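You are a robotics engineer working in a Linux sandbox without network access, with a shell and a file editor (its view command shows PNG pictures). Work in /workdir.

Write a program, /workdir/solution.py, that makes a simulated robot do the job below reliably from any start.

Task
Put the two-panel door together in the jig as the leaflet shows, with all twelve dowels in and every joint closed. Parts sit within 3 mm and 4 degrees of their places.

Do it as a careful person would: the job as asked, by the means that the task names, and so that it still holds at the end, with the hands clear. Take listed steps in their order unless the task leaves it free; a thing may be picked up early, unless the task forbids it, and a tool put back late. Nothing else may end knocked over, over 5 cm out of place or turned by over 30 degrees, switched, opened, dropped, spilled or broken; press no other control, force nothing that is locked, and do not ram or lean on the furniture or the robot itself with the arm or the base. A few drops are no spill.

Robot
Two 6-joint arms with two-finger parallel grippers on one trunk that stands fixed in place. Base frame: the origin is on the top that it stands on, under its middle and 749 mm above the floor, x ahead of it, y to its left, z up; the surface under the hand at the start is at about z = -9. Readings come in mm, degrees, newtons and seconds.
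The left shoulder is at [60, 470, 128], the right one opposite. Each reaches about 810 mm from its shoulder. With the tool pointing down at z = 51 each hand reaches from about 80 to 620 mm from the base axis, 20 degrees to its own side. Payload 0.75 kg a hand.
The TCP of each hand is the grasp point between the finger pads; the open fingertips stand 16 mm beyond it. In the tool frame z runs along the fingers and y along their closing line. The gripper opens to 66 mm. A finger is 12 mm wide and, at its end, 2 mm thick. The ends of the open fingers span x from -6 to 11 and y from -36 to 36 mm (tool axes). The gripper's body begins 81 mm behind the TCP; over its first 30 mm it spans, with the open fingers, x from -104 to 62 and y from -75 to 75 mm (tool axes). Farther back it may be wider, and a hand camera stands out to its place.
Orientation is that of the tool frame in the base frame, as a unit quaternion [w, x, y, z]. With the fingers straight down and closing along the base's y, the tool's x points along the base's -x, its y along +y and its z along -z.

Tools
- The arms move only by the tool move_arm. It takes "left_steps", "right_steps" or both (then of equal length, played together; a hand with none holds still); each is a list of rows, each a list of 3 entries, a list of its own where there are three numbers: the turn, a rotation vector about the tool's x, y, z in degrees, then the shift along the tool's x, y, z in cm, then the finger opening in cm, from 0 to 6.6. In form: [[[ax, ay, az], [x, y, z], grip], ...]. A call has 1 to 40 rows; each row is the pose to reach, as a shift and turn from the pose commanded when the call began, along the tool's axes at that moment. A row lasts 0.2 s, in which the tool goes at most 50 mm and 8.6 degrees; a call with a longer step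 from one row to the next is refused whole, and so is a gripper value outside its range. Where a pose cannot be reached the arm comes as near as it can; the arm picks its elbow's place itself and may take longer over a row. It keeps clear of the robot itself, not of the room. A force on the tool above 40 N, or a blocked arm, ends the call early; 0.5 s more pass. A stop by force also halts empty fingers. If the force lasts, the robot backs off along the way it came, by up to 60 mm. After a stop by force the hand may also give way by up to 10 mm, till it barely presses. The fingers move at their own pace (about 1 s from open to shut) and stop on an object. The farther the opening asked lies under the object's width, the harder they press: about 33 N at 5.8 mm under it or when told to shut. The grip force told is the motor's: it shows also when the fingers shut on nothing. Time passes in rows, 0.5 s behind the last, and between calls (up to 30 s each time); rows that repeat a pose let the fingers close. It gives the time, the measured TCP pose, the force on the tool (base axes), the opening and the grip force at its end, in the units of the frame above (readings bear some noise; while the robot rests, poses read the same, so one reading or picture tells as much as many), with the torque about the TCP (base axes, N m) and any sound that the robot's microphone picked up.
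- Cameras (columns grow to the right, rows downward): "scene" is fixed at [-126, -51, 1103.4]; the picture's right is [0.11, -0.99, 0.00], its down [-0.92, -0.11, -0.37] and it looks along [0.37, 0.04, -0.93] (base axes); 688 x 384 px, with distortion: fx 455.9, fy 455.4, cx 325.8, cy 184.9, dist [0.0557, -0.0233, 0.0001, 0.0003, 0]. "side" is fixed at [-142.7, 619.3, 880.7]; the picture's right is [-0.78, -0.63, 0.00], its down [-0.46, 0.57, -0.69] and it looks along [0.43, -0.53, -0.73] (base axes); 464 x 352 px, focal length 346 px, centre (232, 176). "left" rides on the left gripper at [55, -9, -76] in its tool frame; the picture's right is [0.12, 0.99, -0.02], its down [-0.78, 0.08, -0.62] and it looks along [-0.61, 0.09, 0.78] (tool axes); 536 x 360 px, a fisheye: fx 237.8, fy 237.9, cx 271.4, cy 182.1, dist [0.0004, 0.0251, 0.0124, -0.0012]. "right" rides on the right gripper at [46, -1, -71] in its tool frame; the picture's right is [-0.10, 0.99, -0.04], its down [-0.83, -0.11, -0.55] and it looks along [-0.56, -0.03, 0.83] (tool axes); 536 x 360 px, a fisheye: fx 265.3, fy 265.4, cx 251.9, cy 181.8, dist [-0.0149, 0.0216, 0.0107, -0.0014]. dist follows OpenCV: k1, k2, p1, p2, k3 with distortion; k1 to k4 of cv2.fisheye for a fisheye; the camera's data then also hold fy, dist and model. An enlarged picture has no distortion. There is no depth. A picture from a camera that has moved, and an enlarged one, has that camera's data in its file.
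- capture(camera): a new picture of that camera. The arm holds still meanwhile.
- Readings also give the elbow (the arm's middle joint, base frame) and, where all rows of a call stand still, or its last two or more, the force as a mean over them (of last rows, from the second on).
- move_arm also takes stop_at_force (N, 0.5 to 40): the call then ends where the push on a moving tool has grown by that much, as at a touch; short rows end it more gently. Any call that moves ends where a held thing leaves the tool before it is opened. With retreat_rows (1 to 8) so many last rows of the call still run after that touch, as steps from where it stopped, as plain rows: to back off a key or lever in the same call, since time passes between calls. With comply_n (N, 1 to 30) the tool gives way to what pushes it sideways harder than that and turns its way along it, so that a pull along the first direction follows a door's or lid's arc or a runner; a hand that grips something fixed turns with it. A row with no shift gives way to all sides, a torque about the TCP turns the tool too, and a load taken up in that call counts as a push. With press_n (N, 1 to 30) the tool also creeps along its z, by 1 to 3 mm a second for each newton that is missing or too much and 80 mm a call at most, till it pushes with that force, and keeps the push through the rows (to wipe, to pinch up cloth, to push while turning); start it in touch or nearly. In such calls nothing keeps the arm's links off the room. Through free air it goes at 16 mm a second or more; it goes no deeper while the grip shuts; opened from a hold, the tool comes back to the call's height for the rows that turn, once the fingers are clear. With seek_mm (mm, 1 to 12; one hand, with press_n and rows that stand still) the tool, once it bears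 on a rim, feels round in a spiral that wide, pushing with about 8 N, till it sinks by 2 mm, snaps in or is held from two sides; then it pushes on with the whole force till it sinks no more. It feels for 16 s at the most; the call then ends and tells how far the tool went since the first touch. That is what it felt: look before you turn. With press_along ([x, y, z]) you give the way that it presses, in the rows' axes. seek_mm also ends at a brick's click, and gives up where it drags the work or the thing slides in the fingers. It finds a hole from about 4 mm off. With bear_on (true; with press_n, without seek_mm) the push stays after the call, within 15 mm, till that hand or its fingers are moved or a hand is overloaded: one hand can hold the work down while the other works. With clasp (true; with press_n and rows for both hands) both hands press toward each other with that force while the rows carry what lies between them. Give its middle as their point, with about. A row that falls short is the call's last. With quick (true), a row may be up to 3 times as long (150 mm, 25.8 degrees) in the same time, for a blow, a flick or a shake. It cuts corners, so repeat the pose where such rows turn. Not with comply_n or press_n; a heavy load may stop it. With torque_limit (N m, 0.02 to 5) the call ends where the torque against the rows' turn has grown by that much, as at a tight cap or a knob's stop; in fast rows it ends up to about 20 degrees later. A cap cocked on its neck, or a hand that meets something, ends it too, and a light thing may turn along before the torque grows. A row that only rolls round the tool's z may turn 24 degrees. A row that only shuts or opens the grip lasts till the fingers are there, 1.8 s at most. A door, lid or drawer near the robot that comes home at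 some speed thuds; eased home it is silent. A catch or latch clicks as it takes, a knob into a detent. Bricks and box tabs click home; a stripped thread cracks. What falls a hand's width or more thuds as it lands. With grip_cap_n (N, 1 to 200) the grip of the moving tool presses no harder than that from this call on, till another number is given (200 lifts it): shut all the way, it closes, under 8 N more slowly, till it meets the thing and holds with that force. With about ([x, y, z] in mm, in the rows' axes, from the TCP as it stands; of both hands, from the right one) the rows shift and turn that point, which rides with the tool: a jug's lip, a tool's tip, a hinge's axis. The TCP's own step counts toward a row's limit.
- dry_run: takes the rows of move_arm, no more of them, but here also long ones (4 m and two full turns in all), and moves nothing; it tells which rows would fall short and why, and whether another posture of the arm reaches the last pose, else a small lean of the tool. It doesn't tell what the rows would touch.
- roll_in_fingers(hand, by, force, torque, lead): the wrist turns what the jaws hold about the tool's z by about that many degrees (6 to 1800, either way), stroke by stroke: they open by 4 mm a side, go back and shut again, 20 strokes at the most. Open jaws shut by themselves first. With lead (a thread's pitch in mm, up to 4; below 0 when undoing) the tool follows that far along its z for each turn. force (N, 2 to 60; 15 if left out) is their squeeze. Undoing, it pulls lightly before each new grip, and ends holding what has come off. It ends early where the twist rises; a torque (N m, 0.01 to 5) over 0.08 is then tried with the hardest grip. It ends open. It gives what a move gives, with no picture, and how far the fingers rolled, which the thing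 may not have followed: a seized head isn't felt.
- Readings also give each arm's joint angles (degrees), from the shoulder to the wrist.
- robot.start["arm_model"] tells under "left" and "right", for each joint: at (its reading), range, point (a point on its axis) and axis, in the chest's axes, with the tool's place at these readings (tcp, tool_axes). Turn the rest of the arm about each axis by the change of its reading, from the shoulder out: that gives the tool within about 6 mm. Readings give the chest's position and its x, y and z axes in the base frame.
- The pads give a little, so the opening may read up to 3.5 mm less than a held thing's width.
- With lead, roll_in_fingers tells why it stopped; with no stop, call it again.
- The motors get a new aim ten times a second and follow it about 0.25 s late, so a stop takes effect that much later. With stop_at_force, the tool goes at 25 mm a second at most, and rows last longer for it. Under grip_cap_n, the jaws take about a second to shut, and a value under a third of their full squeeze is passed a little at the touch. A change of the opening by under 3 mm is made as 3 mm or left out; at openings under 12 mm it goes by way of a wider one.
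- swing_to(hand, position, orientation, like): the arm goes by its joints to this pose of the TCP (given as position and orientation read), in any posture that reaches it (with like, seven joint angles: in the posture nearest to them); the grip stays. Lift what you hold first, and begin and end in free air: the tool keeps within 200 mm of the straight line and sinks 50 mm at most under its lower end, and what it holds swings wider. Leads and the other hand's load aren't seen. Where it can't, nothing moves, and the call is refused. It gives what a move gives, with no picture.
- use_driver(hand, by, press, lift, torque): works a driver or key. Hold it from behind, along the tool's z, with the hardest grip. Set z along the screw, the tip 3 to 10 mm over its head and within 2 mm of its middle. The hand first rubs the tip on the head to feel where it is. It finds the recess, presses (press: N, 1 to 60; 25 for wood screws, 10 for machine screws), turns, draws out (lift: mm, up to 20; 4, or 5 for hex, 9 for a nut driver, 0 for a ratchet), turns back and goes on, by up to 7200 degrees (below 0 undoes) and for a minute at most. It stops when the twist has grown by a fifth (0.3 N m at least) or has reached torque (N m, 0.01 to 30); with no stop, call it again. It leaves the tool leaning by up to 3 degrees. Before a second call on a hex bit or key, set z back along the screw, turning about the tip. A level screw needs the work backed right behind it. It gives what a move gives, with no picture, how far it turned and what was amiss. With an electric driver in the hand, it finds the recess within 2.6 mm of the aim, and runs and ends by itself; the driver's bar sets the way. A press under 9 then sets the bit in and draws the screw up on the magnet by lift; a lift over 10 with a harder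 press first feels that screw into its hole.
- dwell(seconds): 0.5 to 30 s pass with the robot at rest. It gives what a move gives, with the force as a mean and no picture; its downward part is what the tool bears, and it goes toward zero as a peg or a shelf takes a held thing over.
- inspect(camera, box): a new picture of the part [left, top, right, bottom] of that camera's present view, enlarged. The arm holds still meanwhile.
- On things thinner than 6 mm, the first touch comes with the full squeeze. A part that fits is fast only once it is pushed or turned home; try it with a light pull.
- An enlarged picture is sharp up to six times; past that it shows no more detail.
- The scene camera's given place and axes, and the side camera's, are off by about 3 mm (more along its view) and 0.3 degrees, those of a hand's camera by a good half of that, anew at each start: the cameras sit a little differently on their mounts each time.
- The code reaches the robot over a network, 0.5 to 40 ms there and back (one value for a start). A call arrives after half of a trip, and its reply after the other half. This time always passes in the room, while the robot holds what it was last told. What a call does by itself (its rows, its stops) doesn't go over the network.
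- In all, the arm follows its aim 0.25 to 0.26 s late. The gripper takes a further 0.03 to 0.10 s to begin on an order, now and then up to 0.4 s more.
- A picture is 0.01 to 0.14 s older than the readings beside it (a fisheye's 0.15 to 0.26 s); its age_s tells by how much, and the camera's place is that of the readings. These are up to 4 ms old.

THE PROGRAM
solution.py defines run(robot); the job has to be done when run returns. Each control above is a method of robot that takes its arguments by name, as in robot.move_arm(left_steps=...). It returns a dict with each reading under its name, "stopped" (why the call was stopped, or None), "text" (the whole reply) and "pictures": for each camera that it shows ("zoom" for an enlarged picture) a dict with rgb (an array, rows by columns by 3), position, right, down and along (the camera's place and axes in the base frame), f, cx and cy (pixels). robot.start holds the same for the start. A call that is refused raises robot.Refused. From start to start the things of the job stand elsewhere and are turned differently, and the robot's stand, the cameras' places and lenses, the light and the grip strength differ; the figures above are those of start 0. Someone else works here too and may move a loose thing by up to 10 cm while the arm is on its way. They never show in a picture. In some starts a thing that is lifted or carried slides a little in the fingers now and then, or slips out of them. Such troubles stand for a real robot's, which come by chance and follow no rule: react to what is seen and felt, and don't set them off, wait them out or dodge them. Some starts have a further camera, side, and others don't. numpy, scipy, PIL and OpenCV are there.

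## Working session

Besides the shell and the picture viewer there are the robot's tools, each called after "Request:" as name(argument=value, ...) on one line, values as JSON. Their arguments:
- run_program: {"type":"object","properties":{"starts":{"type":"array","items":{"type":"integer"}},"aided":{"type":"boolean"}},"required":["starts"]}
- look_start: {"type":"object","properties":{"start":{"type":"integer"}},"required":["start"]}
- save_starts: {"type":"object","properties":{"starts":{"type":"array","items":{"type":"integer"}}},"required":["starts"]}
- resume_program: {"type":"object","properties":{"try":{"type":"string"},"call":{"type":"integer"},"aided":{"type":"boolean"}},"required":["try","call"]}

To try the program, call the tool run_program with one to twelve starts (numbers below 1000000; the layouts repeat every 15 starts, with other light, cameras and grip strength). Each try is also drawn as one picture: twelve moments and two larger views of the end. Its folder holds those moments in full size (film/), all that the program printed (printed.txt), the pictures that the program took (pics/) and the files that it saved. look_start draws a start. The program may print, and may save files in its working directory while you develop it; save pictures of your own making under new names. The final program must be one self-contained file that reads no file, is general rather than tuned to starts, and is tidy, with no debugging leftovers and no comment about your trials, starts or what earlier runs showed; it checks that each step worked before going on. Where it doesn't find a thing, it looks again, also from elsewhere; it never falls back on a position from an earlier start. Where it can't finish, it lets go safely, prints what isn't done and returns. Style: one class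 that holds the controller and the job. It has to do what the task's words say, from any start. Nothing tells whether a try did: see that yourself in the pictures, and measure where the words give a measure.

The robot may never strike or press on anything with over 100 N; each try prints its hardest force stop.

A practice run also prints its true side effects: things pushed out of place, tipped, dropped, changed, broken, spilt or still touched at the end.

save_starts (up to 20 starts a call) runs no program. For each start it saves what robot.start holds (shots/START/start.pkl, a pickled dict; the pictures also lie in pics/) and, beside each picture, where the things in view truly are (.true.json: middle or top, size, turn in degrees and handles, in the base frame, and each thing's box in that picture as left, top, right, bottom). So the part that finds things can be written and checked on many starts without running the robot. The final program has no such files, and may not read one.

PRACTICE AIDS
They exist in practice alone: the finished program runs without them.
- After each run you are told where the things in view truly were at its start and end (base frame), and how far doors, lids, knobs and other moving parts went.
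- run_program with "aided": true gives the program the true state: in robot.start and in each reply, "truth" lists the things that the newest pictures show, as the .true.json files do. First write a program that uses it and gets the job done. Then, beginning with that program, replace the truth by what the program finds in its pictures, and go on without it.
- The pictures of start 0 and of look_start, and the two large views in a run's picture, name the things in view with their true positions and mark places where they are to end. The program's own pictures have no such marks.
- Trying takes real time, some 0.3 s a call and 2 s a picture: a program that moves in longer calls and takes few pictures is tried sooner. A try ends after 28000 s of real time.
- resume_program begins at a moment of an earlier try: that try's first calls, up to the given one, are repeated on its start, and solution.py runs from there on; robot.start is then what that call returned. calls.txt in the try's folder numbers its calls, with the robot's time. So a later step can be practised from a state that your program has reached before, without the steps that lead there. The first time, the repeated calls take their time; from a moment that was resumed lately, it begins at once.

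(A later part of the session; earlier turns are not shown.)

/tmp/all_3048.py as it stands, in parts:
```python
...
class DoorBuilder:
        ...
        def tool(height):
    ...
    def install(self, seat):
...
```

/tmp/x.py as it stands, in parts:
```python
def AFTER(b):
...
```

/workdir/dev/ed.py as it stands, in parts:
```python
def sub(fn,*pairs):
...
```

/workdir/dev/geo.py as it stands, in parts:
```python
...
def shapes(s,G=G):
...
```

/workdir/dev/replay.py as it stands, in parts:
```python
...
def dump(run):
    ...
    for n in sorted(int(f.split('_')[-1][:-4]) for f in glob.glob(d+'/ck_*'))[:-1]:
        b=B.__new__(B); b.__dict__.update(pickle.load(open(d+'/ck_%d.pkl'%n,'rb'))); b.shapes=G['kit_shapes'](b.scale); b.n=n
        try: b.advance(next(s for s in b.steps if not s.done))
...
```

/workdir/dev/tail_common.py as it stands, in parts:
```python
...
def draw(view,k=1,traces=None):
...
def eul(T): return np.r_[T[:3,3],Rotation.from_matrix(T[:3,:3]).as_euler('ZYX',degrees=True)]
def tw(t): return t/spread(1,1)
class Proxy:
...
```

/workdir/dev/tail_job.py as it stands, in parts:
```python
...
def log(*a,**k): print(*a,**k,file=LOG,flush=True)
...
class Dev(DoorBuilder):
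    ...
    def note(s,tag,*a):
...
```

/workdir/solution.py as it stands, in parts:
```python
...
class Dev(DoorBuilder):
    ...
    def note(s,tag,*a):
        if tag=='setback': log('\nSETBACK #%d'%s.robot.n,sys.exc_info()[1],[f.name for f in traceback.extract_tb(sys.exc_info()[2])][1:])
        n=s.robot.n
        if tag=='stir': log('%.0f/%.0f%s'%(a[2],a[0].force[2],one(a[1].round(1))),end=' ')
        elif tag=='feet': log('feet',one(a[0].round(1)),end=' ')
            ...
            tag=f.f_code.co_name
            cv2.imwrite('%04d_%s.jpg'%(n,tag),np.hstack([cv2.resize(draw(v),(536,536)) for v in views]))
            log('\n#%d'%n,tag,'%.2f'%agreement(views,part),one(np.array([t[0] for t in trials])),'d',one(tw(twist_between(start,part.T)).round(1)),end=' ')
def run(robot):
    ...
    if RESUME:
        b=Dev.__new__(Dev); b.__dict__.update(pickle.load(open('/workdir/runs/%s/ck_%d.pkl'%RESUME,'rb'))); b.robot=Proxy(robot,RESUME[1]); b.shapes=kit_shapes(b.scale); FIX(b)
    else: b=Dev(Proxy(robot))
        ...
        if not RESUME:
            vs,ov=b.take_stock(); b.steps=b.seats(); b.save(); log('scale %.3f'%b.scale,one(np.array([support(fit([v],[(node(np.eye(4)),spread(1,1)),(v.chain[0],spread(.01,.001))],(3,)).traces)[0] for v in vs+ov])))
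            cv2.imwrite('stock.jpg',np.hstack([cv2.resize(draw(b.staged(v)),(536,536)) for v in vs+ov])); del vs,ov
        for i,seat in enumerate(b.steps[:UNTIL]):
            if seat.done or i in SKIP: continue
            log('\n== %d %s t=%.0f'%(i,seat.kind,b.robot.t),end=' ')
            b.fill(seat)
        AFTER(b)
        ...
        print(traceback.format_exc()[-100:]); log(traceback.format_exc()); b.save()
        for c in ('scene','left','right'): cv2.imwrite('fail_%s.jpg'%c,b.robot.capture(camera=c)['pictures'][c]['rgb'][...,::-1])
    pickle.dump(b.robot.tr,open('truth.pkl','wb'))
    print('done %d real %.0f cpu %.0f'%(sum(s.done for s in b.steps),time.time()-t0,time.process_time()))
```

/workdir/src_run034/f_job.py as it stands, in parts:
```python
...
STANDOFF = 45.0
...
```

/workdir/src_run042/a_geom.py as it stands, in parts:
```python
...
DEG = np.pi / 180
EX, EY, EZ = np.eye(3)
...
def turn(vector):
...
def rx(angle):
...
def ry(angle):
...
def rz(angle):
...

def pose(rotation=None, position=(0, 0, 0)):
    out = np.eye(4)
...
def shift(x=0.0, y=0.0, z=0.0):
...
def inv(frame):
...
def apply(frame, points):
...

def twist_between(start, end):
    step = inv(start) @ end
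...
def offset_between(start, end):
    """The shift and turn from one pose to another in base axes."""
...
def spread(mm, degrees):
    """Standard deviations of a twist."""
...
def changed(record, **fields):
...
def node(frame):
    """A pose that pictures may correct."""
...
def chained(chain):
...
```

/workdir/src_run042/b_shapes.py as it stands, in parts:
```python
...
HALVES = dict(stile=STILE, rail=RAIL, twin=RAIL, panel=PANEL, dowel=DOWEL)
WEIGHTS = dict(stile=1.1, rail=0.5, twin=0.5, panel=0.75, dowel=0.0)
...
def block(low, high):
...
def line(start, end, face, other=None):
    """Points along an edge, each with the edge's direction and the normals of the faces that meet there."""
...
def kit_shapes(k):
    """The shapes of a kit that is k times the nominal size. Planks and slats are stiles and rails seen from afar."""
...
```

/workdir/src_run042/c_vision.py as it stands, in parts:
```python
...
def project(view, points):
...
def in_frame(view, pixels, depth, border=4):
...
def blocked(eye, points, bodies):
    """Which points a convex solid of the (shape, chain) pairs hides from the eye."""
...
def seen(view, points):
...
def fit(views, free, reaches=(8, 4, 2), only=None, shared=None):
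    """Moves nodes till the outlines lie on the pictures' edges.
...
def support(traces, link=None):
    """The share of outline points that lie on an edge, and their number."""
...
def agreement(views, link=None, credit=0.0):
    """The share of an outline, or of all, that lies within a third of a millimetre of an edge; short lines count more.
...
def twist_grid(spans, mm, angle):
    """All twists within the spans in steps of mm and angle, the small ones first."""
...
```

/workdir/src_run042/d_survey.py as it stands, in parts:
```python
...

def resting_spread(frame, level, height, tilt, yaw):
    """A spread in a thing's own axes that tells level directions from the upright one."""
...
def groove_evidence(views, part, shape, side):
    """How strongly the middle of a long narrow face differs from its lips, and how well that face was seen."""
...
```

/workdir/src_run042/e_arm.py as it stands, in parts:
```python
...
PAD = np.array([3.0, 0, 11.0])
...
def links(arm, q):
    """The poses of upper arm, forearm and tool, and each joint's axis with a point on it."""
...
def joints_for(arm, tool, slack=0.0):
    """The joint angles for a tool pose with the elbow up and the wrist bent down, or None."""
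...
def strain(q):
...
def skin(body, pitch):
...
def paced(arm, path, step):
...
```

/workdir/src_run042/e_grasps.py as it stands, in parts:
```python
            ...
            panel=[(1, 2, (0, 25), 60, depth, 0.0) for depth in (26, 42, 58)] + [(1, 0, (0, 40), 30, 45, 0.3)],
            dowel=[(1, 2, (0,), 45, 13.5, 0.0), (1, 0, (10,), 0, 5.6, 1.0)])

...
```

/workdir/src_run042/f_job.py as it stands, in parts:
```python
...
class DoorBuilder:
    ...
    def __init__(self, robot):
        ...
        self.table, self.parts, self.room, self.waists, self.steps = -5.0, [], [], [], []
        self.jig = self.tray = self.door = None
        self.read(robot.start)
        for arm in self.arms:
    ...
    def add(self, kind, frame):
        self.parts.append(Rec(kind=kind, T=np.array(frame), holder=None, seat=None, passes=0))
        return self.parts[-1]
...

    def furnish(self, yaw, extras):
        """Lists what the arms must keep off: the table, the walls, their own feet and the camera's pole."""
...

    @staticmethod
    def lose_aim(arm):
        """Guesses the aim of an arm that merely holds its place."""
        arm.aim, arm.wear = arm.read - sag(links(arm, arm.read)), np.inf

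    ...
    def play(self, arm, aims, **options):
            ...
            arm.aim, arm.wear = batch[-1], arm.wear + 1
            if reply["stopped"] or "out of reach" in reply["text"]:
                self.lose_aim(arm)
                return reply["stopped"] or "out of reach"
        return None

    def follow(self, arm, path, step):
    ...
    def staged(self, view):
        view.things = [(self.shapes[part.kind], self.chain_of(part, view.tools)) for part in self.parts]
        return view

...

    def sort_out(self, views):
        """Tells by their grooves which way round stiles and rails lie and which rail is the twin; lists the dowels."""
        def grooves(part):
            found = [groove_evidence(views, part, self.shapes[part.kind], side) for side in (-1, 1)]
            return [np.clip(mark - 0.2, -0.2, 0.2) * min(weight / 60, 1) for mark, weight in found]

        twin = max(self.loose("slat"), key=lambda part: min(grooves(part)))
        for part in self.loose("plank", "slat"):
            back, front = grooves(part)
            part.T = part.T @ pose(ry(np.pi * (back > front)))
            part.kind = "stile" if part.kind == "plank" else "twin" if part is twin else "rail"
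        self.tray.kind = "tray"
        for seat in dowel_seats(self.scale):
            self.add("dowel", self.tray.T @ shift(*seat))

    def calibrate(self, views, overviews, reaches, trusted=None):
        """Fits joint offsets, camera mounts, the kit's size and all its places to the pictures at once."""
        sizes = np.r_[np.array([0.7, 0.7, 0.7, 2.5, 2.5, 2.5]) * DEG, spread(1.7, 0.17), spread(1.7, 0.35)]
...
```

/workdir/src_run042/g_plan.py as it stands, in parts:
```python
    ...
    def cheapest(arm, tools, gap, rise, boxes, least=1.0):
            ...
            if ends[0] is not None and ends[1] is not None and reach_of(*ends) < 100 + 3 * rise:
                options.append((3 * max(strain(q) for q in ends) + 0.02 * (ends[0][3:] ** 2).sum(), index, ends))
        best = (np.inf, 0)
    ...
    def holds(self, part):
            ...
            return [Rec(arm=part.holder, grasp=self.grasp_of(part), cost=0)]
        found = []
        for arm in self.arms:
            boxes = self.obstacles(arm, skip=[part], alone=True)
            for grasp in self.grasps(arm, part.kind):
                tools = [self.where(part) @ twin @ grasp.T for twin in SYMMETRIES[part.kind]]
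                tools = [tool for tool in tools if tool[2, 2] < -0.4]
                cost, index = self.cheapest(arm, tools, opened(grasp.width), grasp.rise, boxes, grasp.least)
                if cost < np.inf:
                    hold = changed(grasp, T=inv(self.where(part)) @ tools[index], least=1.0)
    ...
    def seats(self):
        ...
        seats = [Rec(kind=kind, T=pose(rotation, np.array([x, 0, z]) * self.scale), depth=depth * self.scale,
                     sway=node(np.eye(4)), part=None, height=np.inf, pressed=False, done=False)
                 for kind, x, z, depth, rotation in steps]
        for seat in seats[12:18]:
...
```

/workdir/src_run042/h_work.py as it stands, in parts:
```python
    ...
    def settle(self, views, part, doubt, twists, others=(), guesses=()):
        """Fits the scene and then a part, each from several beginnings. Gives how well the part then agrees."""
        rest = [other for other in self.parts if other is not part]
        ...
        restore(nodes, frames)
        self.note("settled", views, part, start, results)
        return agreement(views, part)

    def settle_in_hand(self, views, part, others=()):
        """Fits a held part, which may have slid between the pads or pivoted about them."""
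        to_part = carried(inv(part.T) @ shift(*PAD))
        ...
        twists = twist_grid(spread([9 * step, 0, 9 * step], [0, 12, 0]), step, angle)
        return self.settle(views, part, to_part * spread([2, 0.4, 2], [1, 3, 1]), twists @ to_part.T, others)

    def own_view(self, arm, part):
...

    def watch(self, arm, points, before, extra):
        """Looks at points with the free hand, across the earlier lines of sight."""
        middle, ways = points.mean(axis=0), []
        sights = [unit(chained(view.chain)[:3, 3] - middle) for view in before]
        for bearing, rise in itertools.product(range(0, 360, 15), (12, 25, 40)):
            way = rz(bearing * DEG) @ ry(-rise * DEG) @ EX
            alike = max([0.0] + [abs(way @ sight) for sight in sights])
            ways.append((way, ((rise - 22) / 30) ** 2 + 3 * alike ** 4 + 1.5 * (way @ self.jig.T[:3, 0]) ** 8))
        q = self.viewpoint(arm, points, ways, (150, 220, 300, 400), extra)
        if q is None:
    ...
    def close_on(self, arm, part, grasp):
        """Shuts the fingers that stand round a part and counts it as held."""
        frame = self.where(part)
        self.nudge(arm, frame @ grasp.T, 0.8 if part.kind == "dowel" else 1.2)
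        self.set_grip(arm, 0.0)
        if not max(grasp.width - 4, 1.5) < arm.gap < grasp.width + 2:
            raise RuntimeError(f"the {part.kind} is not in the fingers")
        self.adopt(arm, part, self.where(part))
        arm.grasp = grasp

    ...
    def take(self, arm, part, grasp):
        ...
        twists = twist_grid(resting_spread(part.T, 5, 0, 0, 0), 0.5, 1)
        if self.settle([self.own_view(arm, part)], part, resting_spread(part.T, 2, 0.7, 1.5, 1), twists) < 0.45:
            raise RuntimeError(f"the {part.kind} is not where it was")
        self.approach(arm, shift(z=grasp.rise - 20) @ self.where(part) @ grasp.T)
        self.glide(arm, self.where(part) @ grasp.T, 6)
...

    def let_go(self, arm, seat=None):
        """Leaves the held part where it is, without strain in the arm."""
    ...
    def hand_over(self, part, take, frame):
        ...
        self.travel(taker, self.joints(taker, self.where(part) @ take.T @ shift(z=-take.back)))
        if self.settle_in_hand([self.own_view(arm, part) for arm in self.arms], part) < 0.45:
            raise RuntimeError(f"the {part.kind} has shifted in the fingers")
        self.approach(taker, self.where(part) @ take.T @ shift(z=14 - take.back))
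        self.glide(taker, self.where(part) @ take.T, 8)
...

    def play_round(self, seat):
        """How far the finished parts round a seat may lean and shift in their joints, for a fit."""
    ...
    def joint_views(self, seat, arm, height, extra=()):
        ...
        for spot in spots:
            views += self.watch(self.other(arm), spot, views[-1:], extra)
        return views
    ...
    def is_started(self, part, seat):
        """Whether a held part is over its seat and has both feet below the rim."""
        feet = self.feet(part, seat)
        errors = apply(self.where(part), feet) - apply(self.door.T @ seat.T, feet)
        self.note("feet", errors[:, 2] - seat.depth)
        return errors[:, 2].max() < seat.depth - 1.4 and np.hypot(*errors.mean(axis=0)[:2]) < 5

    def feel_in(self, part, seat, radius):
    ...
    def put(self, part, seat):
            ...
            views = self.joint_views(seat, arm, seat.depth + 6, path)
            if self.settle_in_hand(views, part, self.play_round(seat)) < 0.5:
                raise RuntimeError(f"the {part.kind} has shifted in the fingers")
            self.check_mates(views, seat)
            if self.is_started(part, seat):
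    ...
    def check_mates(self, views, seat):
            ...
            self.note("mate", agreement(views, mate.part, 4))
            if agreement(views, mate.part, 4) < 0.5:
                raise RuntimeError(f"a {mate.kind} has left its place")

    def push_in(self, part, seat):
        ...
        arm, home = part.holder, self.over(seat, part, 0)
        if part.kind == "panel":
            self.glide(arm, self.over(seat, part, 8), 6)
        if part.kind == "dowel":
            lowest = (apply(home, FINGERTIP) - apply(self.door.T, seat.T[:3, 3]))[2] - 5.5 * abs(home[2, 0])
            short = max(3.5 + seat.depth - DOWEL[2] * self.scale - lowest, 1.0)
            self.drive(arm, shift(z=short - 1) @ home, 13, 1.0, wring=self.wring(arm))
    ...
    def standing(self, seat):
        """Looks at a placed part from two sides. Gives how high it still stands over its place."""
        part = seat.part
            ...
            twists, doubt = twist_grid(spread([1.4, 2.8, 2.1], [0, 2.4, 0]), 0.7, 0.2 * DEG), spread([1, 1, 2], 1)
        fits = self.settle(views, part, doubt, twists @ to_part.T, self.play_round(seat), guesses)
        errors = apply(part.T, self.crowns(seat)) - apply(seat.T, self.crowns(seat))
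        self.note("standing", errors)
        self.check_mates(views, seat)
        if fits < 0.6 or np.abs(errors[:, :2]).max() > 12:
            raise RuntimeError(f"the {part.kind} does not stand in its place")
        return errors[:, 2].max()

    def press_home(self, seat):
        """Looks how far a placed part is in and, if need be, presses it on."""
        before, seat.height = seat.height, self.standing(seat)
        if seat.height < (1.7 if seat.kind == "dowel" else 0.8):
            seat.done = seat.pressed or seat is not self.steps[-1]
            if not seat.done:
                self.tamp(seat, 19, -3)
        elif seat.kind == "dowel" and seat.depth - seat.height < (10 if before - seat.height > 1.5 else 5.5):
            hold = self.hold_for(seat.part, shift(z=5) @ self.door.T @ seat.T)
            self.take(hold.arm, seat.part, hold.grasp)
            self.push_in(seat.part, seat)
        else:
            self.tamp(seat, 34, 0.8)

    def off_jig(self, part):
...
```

```bash
cd /workdir; cat > /tmp/e.py <<'E'
exec(open('/workdir/dev/ed.py').read())
sub('src/d_survey.py','''def resting_spread(''','''def paleness(view, bodies):
    """How much paler than the table each pixel is; what the (shape, chain) pairs cover counts as table."""
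    red, green, blue = np.log(view.image + 12).transpose(2, 0, 1)
    pale = green + (red - blue) / 2
    pale = np.clip(pale - np.percentile(pale, 30), 0, 0.9)
    for shape, chain in bodies:
        for body in shape.solids:
            pixels, depth = project(view, apply(chained(chain), body.corners + 2 * np.sign(body.corners - body.middle)))
            if depth.min() > 5:
                cv2.fillConvexPoly(pale, cv2.convexHull(pixels.astype(np.int32)), 0)
    return pale


def palest_box(views, half, frames, floor, rng):
    """Breeds from these poses the one in which a box over the floor stands out best in the views' paleness.

    Gives its contrast and that pose.
    """
    core, shell = (skin(block(-size, size), size.max() / 4.1) for size in (half - 1.3, half + 4))
    points, weights = np.r_[core, shell], np.r_[np.full(len(core), 1 / len(core)), np.full(len(shell), -0.7 / len(shell))]
    levers = np.r_[1, 1, 1, np.maximum(np.roll(half, 1), np.roll(half, 2))]

    def contrasts(batch):
        world = points @ batch[:, :3, :3].transpose(0, 2, 1) + batch[:, None, :3, 3]
        shades = [cv2.remap(view.pale, np.float32(project(view, world)[0]), None, cv2.INTER_LINEAR) for view in views]
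        return np.mean(shades, axis=0) @ weights - np.maximum(floor - world[:, :len(core), 2].min(axis=1), 0) / 20

    for step in np.geomspace(half.max() / 5, 0.5, 24):
        scores = np.concatenate([contrasts(batch) for batch in np.array_split(frames, len(frames) // 2000 + 1)])
        best = frames[np.argsort(-scores)[:50]]
        twists = rng.normal(size=(1500, 6)) * rng.uniform(size=(1500, 6)) ** 2 * 2 * step / levers
        frames = np.r_[best, np.repeat(best, 30, axis=0) @ poses_of(twists)]
    return scores.max(), frames[0]


def resting_spread(''')
sub('src/a_geom.py','''def twist_between(''','''def poses_of(twists):
    out = np.tile(np.eye(4), (len(twists), 1, 1))
    out[:, :3, :3], out[:, :3, 3] = Rotation.from_rotvec(twists[:, 3:]).as_matrix(), twists[:, :3]
    return out


def twist_between(''')
sub('src/f_job.py',
'''        self.parts.append(Rec(kind=kind, T=np.array(frame), holder=None, seat=None, passes=0))''',
'''        self.parts.append(Rec(kind=kind, T=np.array(frame), holder=None, seat=None, passes=0, doubts=0, missing=False))''',
'''        self.jig = self.tray = self.door = None
''','''        self.jig = self.tray = self.door = self.leaflet = None
        self.setbacks = 0
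''',
'''    def furnish(self''','''    def mislay(self, part):
        """Counts a part as missing from where it was last known."""
        part.T = self.where(part)
        if part.holder:
            part.holder.held = None
        if part.seat:
            part.seat.part, part.seat.done = None, False
        part.holder, part.seat, part.doubts, part.missing = None, None, 0, True

    def vouch(self, part, fits):
        """Raises if the pictures don't bear a part's pose out; the second time running, it counts as missing."""
        part.doubts = 0 if fits else part.doubts + 1
        if part.doubts > 1:
            self.mislay(part)
        if not fits:
            raise RuntimeError(f"a {part.kind} is not where it was")

    def furnish(self''',
'''            if reply["stopped"] or "out of reach" in reply["text"]:
                self.lose_aim(arm)
                return reply["stopped"] or "out of reach"
        return None
''','''            stopped = reply["stopped"] or ("out of reach" if "out of reach" in reply["text"] else None)
            if stopped:
                self.lose_aim(arm)
            self.check_grips()
            if stopped:
                return stopped
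        return None

    @staticmethod
    def is_gripping(arm, grasp):
        return max(grasp.width - 4, 1.5) < arm.gap < grasp.width + 3

    def check_grips(self):
        for arm in self.arms:
            if arm.held and not self.is_gripping(arm, arm.grasp):
                part = arm.held
                self.mislay(part)
                raise RuntimeError(f"the {part.kind} has slipped out of the {arm.name} hand")
''',
'''        view.things = [(self.shapes[part.kind], self.chain_of(part, view.tools)) for part in self.parts]
''','''        view.things = [(self.shapes[part.kind], self.chain_of(part, view.tools)) for part in self.parts if not part.missing]
''',
'''        def grooves(part):
            found = [groove_evidence(views, part, self.shapes[part.kind], side) for side in (-1, 1)]
            return [np.clip(mark - 0.2, -0.2, 0.2) * min(weight / 60, 1) for mark, weight in found]

        twin = max(self.loose("slat"), key=lambda part: min(grooves(part)))
        for part in self.loose("plank", "slat"):
            back, front = grooves(part)
            part.T = part.T @ pose(ry(np.pi * (back > front)))
''','''        twin = max(self.loose("slat"), key=lambda part: min(self.grooves(views, part)))
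        for part in self.loose("plank", "slat"):
            self.face_groove(views, part)
''',
'''            self.add("dowel", self.tray.T @ shift(*seat))
''','''            self.add("dowel", self.tray.T @ shift(*seat))
        for part in self.parts:
            part.home = part.T
''',
'''    def sort_out(self''','''    def grooves(self, views, part):
        found = [groove_evidence(views, part, self.shapes[part.kind], side) for side in (-1, 1)]
        return [np.clip(mark - 0.2, -0.2, 0.2) * min(weight / 60, 1) for mark, weight in found]

    def face_groove(self, views, part):
        back, front = self.grooves(views, part)
        part.T = part.T @ pose(ry(np.pi * (back > front)))

    def sort_out(self''')
sub('src/g_plan.py','''    @staticmethod
    def cheapest(arm, tools, gap, rise, boxes, least=1.0):
        """Of these tool poses, the cost and index of the one that is best come down to from rise above."""
''','''    def cheapest(self, arm, tools, gap, rise, boxes, least=1.0):
        """Of these tool poses, the cost and index of the one that is best come down to from rise above.

        After setbacks the costs are blurred, so that other ways get their turn.
        """
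''','''                options.append((3 * max(strain(q) for q in ends) + 0.02 * (ends[0][3:] ** 2).sum(), index, ends))''',
'''                blur = self.rng.uniform(0, min(self.setbacks, 3) / 2)
                options.append((3 * max(strain(q) for q in ends) + 0.02 * (ends[0][3:] ** 2).sum() + blur, index, ends))''',
'''                     sway=node(np.eye(4)), part=None, height=np.inf, pressed=False, done=False)
                 for kind, x, z, depth, rotation in steps]''','''                     number=number, sway=node(np.eye(4)), part=None, height=np.inf, moves=0, pressed=False, done=False)
                 for number, (kind, x, z, depth, rotation) in enumerate(steps)]''')
sub('src/h_work.py','''        if not max(grasp.width - 4, 1.5) < arm.gap < grasp.width + 2:''','''        if not self.is_gripping(arm, grasp):''',
'''        if self.settle([self.own_view(arm, part)], part, resting_spread(part.T, 2, 0.7, 1.5, 1), twists) < 0.45:
            raise RuntimeError(f"the {part.kind} is not where it was")
''','''        self.vouch(part, self.settle([self.own_view(arm, part)], part, resting_spread(part.T, 2, 0.7, 1.5, 1), twists))
''',
'''        """Fits the scene and then a part, each from several beginnings. Gives how well the part then agrees."""''',
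'''        """Fits the scene and then a part, each from several beginnings. Tells if the part was found so."""''',
'''        self.note("settled", views, part, start, results)
        return agreement(views, part)
''','''        self.note("settled", views, part, start, results)
        found = agreement(views, part) > 0.62
        part.T = part.T if found else start
        return found
''',
'''        return self.settle(views, part, to_part * spread([2, 0.4, 2], [1, 3, 1]), twists @ to_part.T, others)
''','''        swung = [pose(ry(swing * DEG), PAD) @ shift(*-PAD) @ part.T for swing in range(-88, 89, 22) if self.setbacks]
        if not self.settle(views, part, to_part * spread([2, 0.4, 2], [1, 3, 1]), twists @ to_part.T, others, swung):
            raise RuntimeError(f"the {part.kind} has shifted in the fingers")
''',
'''        if self.settle_in_hand([self.own_view(arm, part) for arm in self.arms], part) < 0.45:
            raise RuntimeError(f"the {part.kind} has shifted in the fingers")
''','''        self.settle_in_hand([self.own_view(arm, part) for arm in self.arms], part)
''',
'''            if self.settle_in_hand(views, part, self.play_round(seat)) < 0.5:
                raise RuntimeError(f"the {part.kind} has shifted in the fingers")
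''','''            self.settle_in_hand(views, part, self.play_round(seat))
''',
'''            if agreement(views, mate.part, 4) < 0.5:
                raise RuntimeError(f"a {mate.kind} has left its place")
''','''            self.vouch(mate.part, agreement(views, mate.part, 4) > 0.5)
''',
'''    def watch(self, arm, points, before, extra):
        """Looks at points with the free hand, across the earlier lines of sight."""
''','''    def watch(self, arm, points, before, lengthwise, slant=22, extra=()):
        """Looks at points with a free hand at about this slant, across the earlier lines of sight and a direction."""
''','''itertools.product(range(0, 360, 15), (12, 25, 40)):''','''itertools.product(range(0, 360, 15), (slant - 10, slant + 3, slant + 18)):''',
'''((rise - 22) / 30) ** 2 + 3 * alike ** 4 + 1.5 * (way @ self.jig.T[:3, 0]) ** 8))
        q = self.viewpoint(arm, points, ways, (150, 220, 300, 400), extra)''',
'''((rise - slant) / 30) ** 2 + 3 * alike ** 4 + 1.5 * (way @ lengthwise) ** 8))
        nearest = 1.25 * np.linalg.norm(points - middle, axis=1).max()
        q = self.viewpoint(arm, points, ways, [far for far in (150, 220, 300, 400) if far > min(nearest, 350)], extra)''',
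'''self.watch(self.other(arm), spot, views[-1:], extra)''','''self.watch(self.other(arm), spot, views[-1:], self.jig.T[:3, 0], extra=extra)''',
'''        """Whether a held part is over its seat and has both feet below the rim."""
        feet = self.feet(part, seat)
        errors = apply(self.where(part), feet) - apply(self.door.T @ seat.T, feet)
        self.note("feet", errors[:, 2] - seat.depth)
        return errors[:, 2].max() < seat.depth - 1.4 and np.hypot(*errors.mean(axis=0)[:2]) < 5
''','''        """Whether a part stands over a seat and has both feet below the rim."""
        feet, frame = self.feet(part, seat), inv(self.door.T) @ self.where(part)
        errors = apply(frame, feet) - apply(seat.T, feet)
        self.note("feet", errors[:, 2] - seat.depth)
        square = (frame * seat.T)[:3, 2 * (part.kind == "dowel"):3].sum(axis=0).min() > 0.93
        return square and errors[:, 2].max() < seat.depth - 1.4 and np.hypot(*errors.mean(axis=0)[:2]) < 5
''',
'''        frame = self.where(part)
        part.holder, part.seat, arm.held = None, seat, None
        part.T = inv(chained(self.chain_of(part)[:-1])) @ frame
        if seat:
            seat.part = part
        self.withdraw(arm, part)
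''','''        part.T, part.holder, arm.held = self.where(part), None, None
        if seat:
            self.install(part, seat)
        self.withdraw(arm, part)
''',
'''    def let_go(self''','''    def install(self, part, seat):
        """Counts a loose part as standing in a seat. A rail takes the dowels in its top along."""
        part.seat, seat.part = seat, part
        if seat.kind in ("rail", "twin") and self.is_covered(seat):
            seat.sway.T = inv(self.door.T) @ part.T @ inv(seat.T)
        part.T = inv(self.door.T @ seat.sway.T) @ part.T

    def let_go(self''',
'''    def play_round(self''','''    def is_covered(self, seat):
        """Whether later parts have been set on a seat's part."""
        return any(other.part and other.number > seat.number for other in (self.mates(seat) if seat.number else self.steps))

    def play_round(self''',
'''        """Looks at a placed part from two sides. Gives how high it still stands over its place."""''',
'''        """Looks at a placed part from two sides. Gives how high its top stands over its place, and how far aside."""''',
'''        fits = self.settle(views, part, doubt, twists @ to_part.T, self.play_round(seat), guesses)
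        errors = apply(part.T, self.crowns(seat)) - apply(seat.T, self.crowns(seat))
        self.note("standing", errors)
        self.check_mates(views, seat)
        if fits < 0.6 or np.abs(errors[:, :2]).max() > 12:
            raise RuntimeError(f"the {part.kind} does not stand in its place")
        return errors[:, 2].max()
''','''        self.vouch(part, self.settle(views, part, doubt, twists @ to_part.T, self.play_round(seat), guesses))
        frame = part.T if part.kind == "dowel" else seat.sway.T @ part.T
        errors = apply(frame, self.crowns(seat)) - apply(seat.T, self.crowns(seat))
        self.note("standing", errors)
        self.check_mates(views, seat)
        return errors[:, 2].max(), np.abs(errors[:, :2]).max()
''',
'''        before, seat.height = seat.height, self.standing(seat)
        if seat.height < (1.7 if seat.kind == "dowel" else 0.8):
            seat.done = seat.pressed or seat is not self.steps[-1]
            if not seat.done:
                self.tamp(seat, 19, -3)
        elif seat.kind == "dowel" and seat.depth - seat.height < (10 if before - seat.height > 1.5 else 5.5):
            hold = self.hold_for(seat.part, shift(z=5) @ self.door.T @ seat.T)
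            self.take(hold.arm, seat.part, hold.grasp)
            self.push_in(seat.part, seat)
        else:
            self.tamp(seat, 34, 0.8)
''','''        before, (seat.height, aside) = seat.height, self.standing(seat)
        shallow = seat.kind == "dowel" and seat.depth - seat.height < (10 if before - seat.height > 1.5 else 5.5)
        if shallow or (seat.kind in ("rail", "twin") and aside > 5):
            hold = self.hold_for(seat.part, shift(z=5) @ self.door.T @ seat.T)
            self.take(hold.arm, seat.part, hold.grasp)
            self.push_in(seat.part, seat)
        elif seat.height > (3 if self.is_covered(seat) else 1.7 if seat.kind == "dowel" else 0.8):
            self.tamp(seat, 34, 0.8)
        elif seat is self.steps[-1] and not seat.pressed:
            self.tamp(seat, 19, -3)
        else:
            seat.done = True
''',
'''        if part.kind == "panel":
            self.glide(arm, self.over(seat, part, 8), 6)
''','''        if part.kind == "panel":
            self.glide(arm, self.over(seat, part, 8), 6)
        elif part.seat and part.kind != "dowel":
            self.glide(arm, home, 3)
''')
E
python3 /tmp/e.py; cat > src/i_build.py <<'E'

    # ------------------------------------------------------------ finding missing parts

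    def bird_view(self, points):
        """An overview whose small errors a fit may take up like those of a hand's picture."""
        return changed(self.overview(points), chain=[node(self.scene.T), node(np.eye(4))])

    def roll_call(self):
        """Counts as missing those large parts that the scene camera no longer shows where they were."""
        for part in self.parts:
            if WEIGHTS.get(part.kind) and not part.missing:
                view = self.bird_view(self.corners([part], 30))
                fit([view], [(view.chain[0], spread(1.2, 0.01))], (3, 2), [part])
                self.note("roll", view, part)
                if agreement([view], part, 8) < 0.5:
                    self.mislay(part)

    def lookouts(self, spot, radius):
        """Pictures of the table, outward from a spot; a hand looks where the scene camera can't."""
        unseen = np.array(list(itertools.product(range(-20, 641, 20), range(-560, 561, 20), [self.table + 32])))
        unseen = unseen[distances(unseen, self.obstacles(self.left, skip=self.missing(), alone=True)).min(axis=0) > 8]
        unseen = unseen[np.argsort(np.linalg.norm((unseen - spot)[:, :2], axis=1))]
        for arm in self.arms:
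            self.park(arm)
        above = view = self.bird_view(self.around(unseen[0], [radius, radius, 0]))
        while len(unseen):
            yield view
            unseen = unseen[~seen(view, unseen) & (np.linalg.norm(unseen - unseen[0], axis=1) > 30)]
            for middle in unseen[:1]:
                close = unseen[np.linalg.norm(unseen - middle, axis=1) < radius]
                hidden = blocked(self.scene.T[:3, 3], close, above.things + above.screens).mean() > 0.5
                views = self.glances(close, self.jig.T[:3, 0], 1) if hidden else []
                view = views[0] if views else self.bird_view(self.around(close.mean(axis=0), [radius, radius, 0]))

    def glances(self, points, lengthwise, count):
        """Up to so many pictures of points from above, with whichever hands can take them."""
        near, views = self.left if points.mean(axis=0)[1] > 0 else self.right, []
        for arm in (near, self.other(near), near):
            if len(views) < count:
                views += self.watch(arm, points, views, lengthwise, 45)
        return views

    def palest(self, views, part, frames):
        for view in views:
            view.pale = paleness(view, view.things + view.screens + [(self.leaflet[0], [node(self.leaflet[1])])])
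        return palest_box(views, HALVES[part.kind] * self.scale, frames, self.table, self.rng)

    def leads(self, part):
        """Poses at which a missing part may be: where it was or came from, then where pictures show its like."""
        last, half = part.T, HALVES[part.kind] * self.scale
        places = [self.door.T @ seat.T for seat in self.steps if seat.kind == part.kind and not seat.part] + [part.home]
        for place in places:
            if np.hypot(*(last - place)[:2, 3]) < max(half.max() / 3, 8) and -5 < (last - place)[2, 3] < 2 * half.max() + 30:
                yield place
        for view in itertools.islice(self.lookouts(last[:3, 3], 120 + half.max()), 12):
            twists = self.rng.uniform(-1, 1, (600000, 6)) * [340, 560, 0, 0, 0, np.pi / 2] + np.r_[310, 0, self.table + half[1], 0, 0, 0]
            twists = twists[in_frame(view, *project(view, twists[:, :3]))][:60000]
            contrast, frame = self.palest([view], part, poses_of(twists) @ pose(rx(np.pi / 2)))
            self.note("lead", view, part, contrast, frame)
            if contrast > 0.2:
                yield frame

    def seek(self, part):
        """Finds a missing part, on the table or in a seat."""
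        half, last = HALVES[part.kind] * self.scale, part.T
        for lead in self.leads(part):
            part.T = lead
            points = self.corners([part], 25)
            views = [self.bird_view(points)] + self.glances(points, lead[:3, half.argmax()], 2)
            doubt = np.r_[np.full(3, 8 + half.max() / 8), 0.3 + 2 * (half == half.max())]
            frame = self.palest(views, part, lead @ poses_of(self.rng.normal(size=(30000, 6)) * self.rng.uniform(size=(30000, 6)) * doubt))[1]
            part.missing = False
            if self.settle(views, part, spread(3, 4), twist_grid(spread(2, 0), 1, 1), (), [frame, frame @ HALF_TURNS[2]]):
                return self.restock(views, part)
            part.T, part.missing = last, True
        raise RuntimeError(f"the {part.kind} cannot be found")

    def restock(self, views, part):
        """Tells which way round a part that was found lies, and whether it stands in a seat."""
        if part.kind in ("stile", "rail"):
            self.face_groove(views, part)
        if part.kind == "dowel":
            part.T = part.T @ pose(rz(np.arctan2(part.T[2, 1], part.T[2, 0])))
        frame, part.passes = part.T, 0
        for seat, twin in itertools.product(self.steps, SYMMETRIES[part.kind]):
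            if seat.kind == part.kind and not seat.part and self.is_started(changed(part, T=frame @ twin), seat):
                part.T = frame @ twin
                return self.install(part, seat)

    def missing(self):
        return [part for part in self.parts if part.missing]

    # ------------------------------------------------------------ setbacks, and the job as a whole

    def back_off(self, arm):
        """Takes an arm out of a tight spot, back or up as gives more room."""
        boxes, load, start = self.obstacles(arm), self.load_of(arm), arm.tool.T

        def room(way):
            path = [joints_for(arm, shift(*way * share) @ start, 7 * DEG) for share in (0.25, 0.5, 1)]
            return sum(-99 if q is None else clearance(arm, q, arm.gap, boxes, load) for q in path)

        if clearance(arm, arm.q, arm.gap, boxes, load) < 12:
            self.glide(arm, shift(*max([30 * EZ, -STANDOFF * start[:3, 2], 0 * EZ], key=room)) @ start, 5)

    def put_back(self, part):
        """Sets a held part down where it came from."""
        place = Rec(kind=part.kind, T=inv(self.door.T) @ part.home, depth=STANDOFF - HOVER)
        plan = self.plan(part, place)
        while plan and plan.take and part.passes < 6:
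            self.hand_over(part, plan.take, plan.frame)
            plan = self.plan(part, place)
        arm = part.holder
        cost, twin = self.set_down(arm, self.grasp_of(part), place, self.obstacles(arm, alone=True))
        if cost == np.inf:
            raise RuntimeError(f"the {part.kind} cannot be put back")
        goal = part.home @ twin @ inv(part.T)
        self.travel(arm, self.joints(arm, shift(z=STANDOFF) @ goal))
        self.approach(arm, shift(z=28) @ goal, 5)
        self.drive(arm, goal, 3)
        self.let_go(arm)

    def free_hands(self, seat):
        """After a setback, opens the hands that hold nothing or a part that is in its seat, and backs them off."""
        for arm in sorted(self.arms, key=lambda arm: bool(arm.held)):
            if not arm.held:
                self.set_grip(arm, arm.grip or opened(arm.gap))
            elif arm.held.seat or (arm.held.kind == seat.kind and self.is_started(arm.held, seat)):
                self.let_go(arm, seat)
            self.back_off(arm)

    def stand_clear(self):
        for part in [arm.held for arm in self.arms if arm.held]:
            self.put_back(part)
        for arm in self.arms:
            self.park(arm)

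    def regroup(self, seat):
        self.free_hands(seat)
        if self.missing():
            self.stand_clear()
            self.roll_call()
        for part in sorted(self.missing(), key=lambda part: part.T[2, 3] + 500 * (part.kind == "dowel")):
            self.seek(part)

    def assemble(self):
        """Fills the seats in the leaflet's order; goes back to one whose part has come out."""
        upset = None
        while not all(seat.done for seat in self.steps):
            seat = upset or next(seat for seat in self.steps if not seat.done)
            seat.moves += 1
            self.note("move", seat)
            if seat.moves > 30 or self.setbacks > 10:
                raise RuntimeError(f"the {seat.kind} does not get home")
            try:
                self.regroup(seat) if upset else self.advance(seat)
                upset, self.setbacks = None, 0 if seat.done else self.setbacks
            except (RuntimeError, self.robot.Refused) as trouble:
                print(f"Setback: {trouble}.")
                self.note("setback")
                upset, self.setbacks = seat, self.setbacks + 1
E
cat dev/raw.py; grep -n "^PAD\|^FINGERTIP" src/*.py
```

```text
def raws(d):
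    f=open('/workdir/runs/%s/raw.pkl'%d,'rb'); out=[]
    while 1:
        try: out.append(Rec(**pickle.load(f)))
        except EOFError: return out
def scat(sets,W=430,H=330,nc=3):
    t=[]
    for title,series in sets:
        im=np.full((H,W,3),255,np.uint8); A=np.concatenate([np.c_[x,y] for x,y in series]); lo,hi=np.percentile(A,0.2,axis=0),np.percentile(A,99.8,axis=0); lo,hi=lo-.05*(hi-lo),hi+.05*(hi-lo)
        P=lambda x,y:(int((x-lo[0])/(hi[0]-lo[0])*W),int(H-(y-lo[1])/(hi[1]-lo[1])*H))
        cv2.line(im,P(lo[0],0),P(hi[0],0),(190,)*3); cv2.line(im,P(0,lo[1]),P(0,hi[1]),(190,)*3)
        for k,(x,y) in enumerate(series):
            c=[(0,0,220),(220,0,0),(0,150,0),(0,160,220),(180,0,180),(160,160,0),(0,0,0),(120,120,120)][k%8]
            for a,b_ in zip(x,y): cv2.circle(im,P(a,b_),1,c,-1)
        cv2.putText(im,'%s x %.2f..%.2f y %.2f..%.2f'%(title,lo[0],hi[0],lo[1],hi[1]),(3,13),0,.42,(0,0,0)); cv2.rectangle(im,(0,0),(W-1,H-1),(0,0,0)); t.append(im)
    t+=[0*t[0]]*(-len(t)%nc); cv2.imwrite('/tmp/m.png',np.vstack([np.hstack(t[i:i+nc]) for i in range(0,len(t),nc)]))
def one(x): return ' '.join(str(x).replace('[','[ ').replace(']',' ]').split()).replace('[ ','[').replace(' ]',']').replace('-0. ','0 ').replace('. ',' ')
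src/e_arm.py:10:FINGERTIP = np.array([3.0, 0, 16.0])
src/e_arm.py:11:PAD = np.array([3.0, 0, 11.0])
```

```bash
cd /workdir; cat > /tmp/e.py <<'E'
exec(open('/workdir/dev/ed.py').read())
sub('src/e_grasps.py','(1, 0, (10,), 0, 5.6, 1.0)','(1, 0, (10,), 30, 6.5, 1.0)')
sub('src/g_plan.py','''        found = []
        for arm in self.arms:
            boxes = self.obstacles(arm, skip=[part], alone=True)
            for grasp in self.grasps(arm, part.kind):
                tools = [self.where(part) @ twin @ grasp.T for twin in SYMMETRIES[part.kind]]
                tools = [tool for tool in tools if tool[2, 2] < -0.4]
                cost, index = self.cheapest(arm, tools, opened(grasp.width), grasp.rise, boxes, grasp.least)
''','''        # The fingertips may come to rest on what a fallen dowel lies on.
        found, give = [], shift(z=6 * (part.kind == "dowel" and abs(self.where(part)[2, 2]) < 0.7))
        for arm in self.arms:
            boxes = self.obstacles(arm, skip=[part], alone=True)
            for grasp in self.grasps(arm, part.kind):
                tools = [self.where(part) @ twin @ grasp.T for twin in SYMMETRIES[part.kind]]
                tools = [tool for tool in tools if tool[2, 2] < -0.4]
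                cost, index = self.cheapest(arm, [give @ tool for tool in tools], opened(grasp.width), grasp.rise, boxes, grasp.least)
''')
E
python3 /tmp/e.py
cat > dev/tail_job.py <<'E'
RESUME=None; UNTIL=99; FIX=AFTER=lambda b:0; SKIP=(); DROPS=lambda rng:{}
def one(x): return ' '.join(str(x).replace('[','[ ').replace(']',' ]').split()).replace('[ ','[').replace(' ]',']').replace('-0. ','0 ').replace('. ',' ')
LOG=open('log.txt','w')
def log(*a,**k): print(*a,**k,file=LOG,flush=True)
RAW=open('raw.pkl','wb')
def boxdraw(im,view,frame,half):
    c=project(view,apply(frame,block(-half,half).corners))[0]
    for i,j in itertools.combinations(range(8),2):
        if bin(i^j).count('1')==1: cv2.line(im,tuple(c[i].astype(int)),tuple(c[j].astype(int)),(0,0,255),1)
    return im
class Dev(DoorBuilder):
    def play(s,arm,aims,**o):
        a0,r0=arm.aim,arm.read; out=DoorBuilder.play(s,arm,aims,**o)
        pickle.dump(dict(n=s.robot.n,arm=arm.name,by=[sys._getframe(i).f_code.co_name for i in (1,2)],a0=a0,r0=r0,aims=np.array(aims),r=arm.read,off=arm.offsets,f=arm.force,held=arm.held and (arm.held.kind,arm.held.T),gap=arm.gap,stop=out,wear=arm.wear),RAW); RAW.flush(); return out
    def follow(s,arm,path,step):
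        if arm.held and s.drops.get(s.now) and sys._getframe(1).f_code.co_name=='go':
            s.drops[s.now]-=1; rows=paced(arm,path,step); k=int(s.drng.integers(1,len(rows)+1))
            s.play(arm,s.aims(arm,rows[:k])); log('\nDROP #%d'%s.robot.n,arm.held.kind,one(s.where(arm.held)[:3,3].round()))
            for g in (arm.gap+14,0): s.read(s.robot.move_arm(**{arm.name+'_steps':[[[0,0,0],[0,0,0],g/10]]*4}))
            s.check_grips(); s.drops[s.now]+=0; raise RuntimeError('drop failed')
        DoorBuilder.follow(s,arm,path,step)
    def state(s): return {k:v for k,v in s.__dict__.items() if k not in('robot','shapes')}
    def save(s):
        pickle.dump(s.state(),open('ck_%d.pkl'%s.robot.n,'wb')); log('ck%d'%s.robot.n,end=' ')
    def advance(s,seat): DoorBuilder.advance(s,seat); s.save()
    def regroup(s,seat): s.save(); DoorBuilder.regroup(s,seat); s.save()
    def anchor(s,arm,aim):
        r0=arm.read; DoorBuilder.anchor(s,arm,aim); log('A%s%s'%(one(offset_between(links(arm,r0).tool,links(arm,arm.read).tool)[:3].round()),'!'*bool(arm.wear)),end=' ')
        pickle.dump(dict(n=s.robot.n,arm=arm.name,by=['anchor',''],r=arm.read,f=arm.force,gap=arm.gap,held=None),RAW)
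    def palest(s,views,part,frames):
        out=DoorBuilder.palest(s,views,part,frames)
        pickle.dump((s.state(),[changed(v,image=np.float16(v.image),nearness=None,pale=None,things=[]) for v in views],part,out),open('pale_%d.pkl'%s.robot.n,'wb'))
        cv2.imwrite('%04d_pale.jpg'%s.robot.n,np.hstack([cv2.resize(boxdraw(draw(v,traces=[]),v,out[1],HALVES[part.kind]*s.scale+2),(536,536)) for v in views]))
        log('\n#%d'%s.robot.n,'pale',len(views),views[0].arm and views[0].arm.name,'%.2f'%out[0],one(eul(out[1]).round()),end=' '); return out
    def restock(s,views,part):
        if part.kind in('stile','rail','twin'): log('grooves',one(np.array(s.grooves(views,part))),end=' ')
        DoorBuilder.restock(s,views,part); log('\nFOUND',part.kind,one(eul(s.where(part)).round()),part.seat and part.seat.number,end=' ')
    def note(s,tag,*a):
        if tag=='setback': log('\nSETBACK #%d'%s.robot.n,sys.exc_info()[1],[f.name for f in traceback.extract_tb(sys.exc_info()[2])][2:])
        n=s.robot.n
        if tag=='move':
            if s.now!=a[0].number: log('\n== %d %s t=%.0f'%(a[0].number,a[0].kind,s.robot.t),end=' ')
            s.now=a[0].number
        if tag=='stir': log('%.0f/%.0f%s'%(a[2],a[0].force[2],one(a[1].round(1))),end=' ')
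        elif tag=='feet':
            if sys._getframe(2).f_code.co_name!='restock': log('feet',one(a[0].round(1)),end=' ')
        elif tag=='mate': log('m%d'%(a[0]*100),end=' ')
        elif tag=='roll':
            g=agreement([a[0]],a[1],8); log('r%s%d'%(a[1].kind[0],g*100),end=' ')
            if g<.7: cv2.imwrite('%04d_roll.jpg'%n,draw(a[0]))
        elif tag=='standing': log('stands',one(a[0].round(1)),end=' ')
        elif tag=='settled':
            views,part,start,trials=a; f=sys._getframe(2)
            while f.f_code.co_name.startswith('settle'): f=f.f_back
            tag=f.f_code.co_name
            cv2.imwrite('%04d_%s.jpg'%(n,tag),np.hstack([cv2.resize(draw(v),(536,536)) for v in views]))
            log('\n#%d'%n,tag,'%.2f'%agreement(views,part),one(np.array([t[0] for t in trials])),'d',one(tw(twist_between(start,part.T)).round(1)),end=' ')
def run(robot):
    t0=time.time()
    if RESUME:
        b=Dev.__new__(Dev); b.setbacks=0; b.__dict__.update(pickle.load(open('/workdir/runs/%s/ck_%d.pkl'%RESUME,'rb'))); b.robot=Proxy(robot,RESUME[1]); b.shapes=kit_shapes(b.scale)
        for p in b.parts: p.__dict__.update({**dict(doubts=0,missing=False,home=p.T),**vars(p)})
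        for i,t in enumerate(b.steps): t.number=i; t.moves=0
    else: b=Dev(Proxy(robot))
    b.now=-1; b.drng=np.random.default_rng(int(abs(b.overhead['position'][0])*1000)+int(os.path.basename(os.getcwd())[:3])); b.drops=DROPS(b.drng)
    try:
        if not RESUME:
            vs,ov=b.take_stock(); b.steps=b.seats(); b.save(); log('scale %.3f'%b.scale,one(np.array([support(fit([v],[(node(np.eye(4)),spread(1,1)),(v.chain[0],spread(.01,.001))],(3,)).traces)[0] for v in vs+ov])))
            cv2.imwrite('stock.jpg',np.hstack([cv2.resize(draw(b.staged(v)),(536,536)) for v in vs+ov])); del vs,ov
        FIX(b)
        for t in b.steps: t.done=bool(t.done and t.part) or t.number>=UNTIL or t.number in SKIP
        if b.missing(): b.regroup(next(t for t in b.steps if not t.done))
        b.assemble()
        AFTER(b)
        b.stand_clear()
    except Exception:
        print(traceback.format_exc()[-100:]); log(traceback.format_exc()); b.save()
        for c in ('scene','left','right'): cv2.imwrite('fail_%s.jpg'%c,b.robot.capture(camera=c)['pictures'][c]['rgb'][...,::-1])
    pickle.dump(b.robot.tr,open('truth.pkl','wb'))
    print('done %d real %.0f cpu %.0f'%(sum(bool(s.done and s.part) for s in b.steps),time.time()-t0,time.process_time()))
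E
dev/build.sh job "RESUME=('042_start119',46)" UNTIL=2 "DROPS=lambda rng:{0:1,1:1}"
```

```text
(no output)
```

Request:
resume_program(try="042_start119", call=46)

```text
start 119: the program ran to its end; ended at 875 s after 265 calls; force stops 0; side effects: pd stile0 was dropped, not set down; picture: runs/043_start119/film.png
truly, at the start (base frame, mm): door stile middle [389.0, -57.0, 9.0], turned -84.0 degrees; door stile middle [182.0, -5.0, 8.0], turned -93.0 degrees; single-grooved rail middle [326.0, 314.0, 14.0], turned -96.0 degrees; twin-grooved rail middle [329.0, 392.0, 14.0], turned -88.0 degrees; single-grooved rail middle [327.0, 243.0, 14.0], turned -103.0 degrees; door panel middle [351.0, -389.0, 99.0], turned -93.0 degrees; door panel middle [415.0, -392.0, 99.0], turned -93.0 degrees; fluted dowel middle [212.0, -458.0, 22.0], turned -93.0 degrees; door leaflet middle [610.0, 249.0, 131.0], turned -79.0 degrees
truly, at the end (base frame, mm): door stile middle [164.0, -41.0, 22.0], turned -37.0 degrees; door stile middle [184.0, -6.0, 9.0], turned -93.0 degrees; single-grooved rail middle [326.0, 314.0, 14.0], turned -96.0 degrees; twin-grooved rail middle [329.0, 392.0, 14.0], turned -88.0 degrees; single-grooved rail middle [327.0, 243.0, 14.0], turned -103.0 degrees; door panel middle [351.0, -389.0, 99.0], turned -93.0 degrees; door panel middle [415.0, -392.0, 99.0], turned -93.0 degrees; fluted dowel middle [219.0, -309.0, 22.0], turned -93.0 degrees; fluted dowel middle [218.0, -339.0, 22.0], turned -93.0 degrees; fluted dowel middle [216.0, -368.0, 22.0], turned -93.0 degrees; fluted dowel middle [253.0, -310.0, 22.0], turned -93.0 degrees; fluted dowel middle [252.0, -340.0, 22.0], turned -93.0 degrees; fluted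 dowel middle [250.0, -370.0, 22.0], turned -93.0 degrees; fluted dowel middle [249.0, -400.0, 22.0], turned -93.0 degrees; fluted dowel middle [248.0, -430.0, 22.0], turned -93.0 degrees; fluted dowel middle [246.0, -459.0, 22.0], turned -93.0 degrees
   #58 heard: thud
Setback: the stile has slipped out of the left hand.
Setback: the stile cannot be found.
Setback: the stile cannot be found.
Setback: the stile cannot be found.
Setback: the stile cannot be found.
Setback: the stile cannot be found.
Setback: the stile cannot be found.
Setback: the stile cannot be found.
Setback: the stile cannot be found.
Setback: the stile cannot be found.
Setback: the right arm has no free way back.
 raise RuntimeError(f"the {seat.kind} does not get home")
RuntimeError: the stile does not get home

done 0 real 522 cpu 90
```

```bash
cd /workdir; head -30 runs/043_start119/log.txt | cut -c1-200; ls runs/043_start119/*.jpg | head -12 | xargs -n1 basename | tr '\n' ' '; cat dev/m.py
```

```text
== 0 stile t=0 
#49 take 0.97 [0.96] d [0.3 0.1 0.1 -0.1 0 0.1] ck53 
DROP #57 stile [234 -8 204.]

SETBACK #59 the stile has slipped out of the left hand ['advance', 'hand_over', 'travel', 'go', 'follow', 'check_grips']
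ck59 rs67 rt87 rr91 rr91 rp98 rp98 
#69 pale 1 None 0.34 [95 -1 65 -38 7 -179.] 
#76 pale 3 None 0.24 [100 -5 35 -38 2 -176.] 
#76 seek 0.31 [0.56 0.56 0.57] d [13.3 1 32.9 3 4.9 -0.6] 
#77 pale 1 None 0.14 [599 -407 32 46 -2 150.] 
#80 pale 1 right 0.11 [465 -352 23 -91 -1 -30.] 
#82 pale 1 right 0.19 [128 -559 102 23 -15 -6.] 
#84 pale 1 left 0.13 [47 552 94 0 -20 35.] 
SETBACK #84 the stile cannot be found ['regroup', 'seek']
ck84 rs66 rt87 rr93 rr91 rp98 rp98 
#94 pale 1 None 0.33 [130 -28 44 -38 -6 1.] 
#100 pale 3 None 0.19 [138 -18 20 -42 1 -0.] 
#100 seek 0.27 [0.56 0.54 0.56] d [-2.9 12.5 -21.9 -5.7 -173.7 -5.] 
#101 pale 1 None 0.18 [442 -152 62 -14 -16 84.] 
#104 pale 1 right 0.12 [463 -394 21 88 0 -147.] 
#106 pale 1 right 0.31 [76 -553 134 26 -38 78.] 
#107 pale 1 None 0.33 [35 -673 274 84 -55 74.] 
#107 seek 0.41 [0.72 0.74 0.74] d [0 -0.8 -1.9 1.6 -0.9 0.4] 
#109 pale 1 left 0.17 [84 596 72 8 -14 24.] 
SETBACK #109 the stile cannot be found ['regroup', 'seek']
ck109 rs66 rt88 rr94 rr92 rp98 rp98 
#119 pale 1 None 0.34 [95 -2 64 -38 7 1.] 
#124 pale 3 None 0.26 [105 17 24 -42 2 4.] 
#124 seek 0.23 [0.43 0.43 0.42] d [0.2 -4.1 -3.4 1.3 -1 0.1] 
0049_take.jpg 0063_roll.jpg 0069_pale.jpg 0076_pale.jpg 0076_seek.jpg 0077_pale.jpg 0080_pale.jpg 0082_pale.jpg 0084_pale.jpg 0088_roll.jpg 0094_pale.jpg 0100_pale.jpg import cv2,numpy as np,glob,sys
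# m.py SIZE NCOL files: cuts the files into square tiles and lays them out in /tmp/m.jpg
S,N=int(sys.argv[1]),int(sys.argv[2]); t=[]
for f in sys.argv[3:]:
    im=cv2.imread(f); h,w=im.shape[:2]
    t+=[cv2.resize(im[:,i*h:(i+1)*h] if w%h==0 else im,(S,S),interpolation=cv2.INTER_AREA) for i in range(w//h if w%h==0 else 1)]
t+=[0*t[0]]*(-len(t)%N); cv2.imwrite('/tmp/m.jpg',np.vstack([np.hstack(t[i:i+N]) for i in range(0,len(t),N)]))
```

```bash
cd /workdir/runs/043_start119; python3 ../../dev/m.py 400 3 0069_pale.jpg 0063_roll.jpg 0094_pale.jpg 0076_pale.jpg
```

```text
(no output)
```

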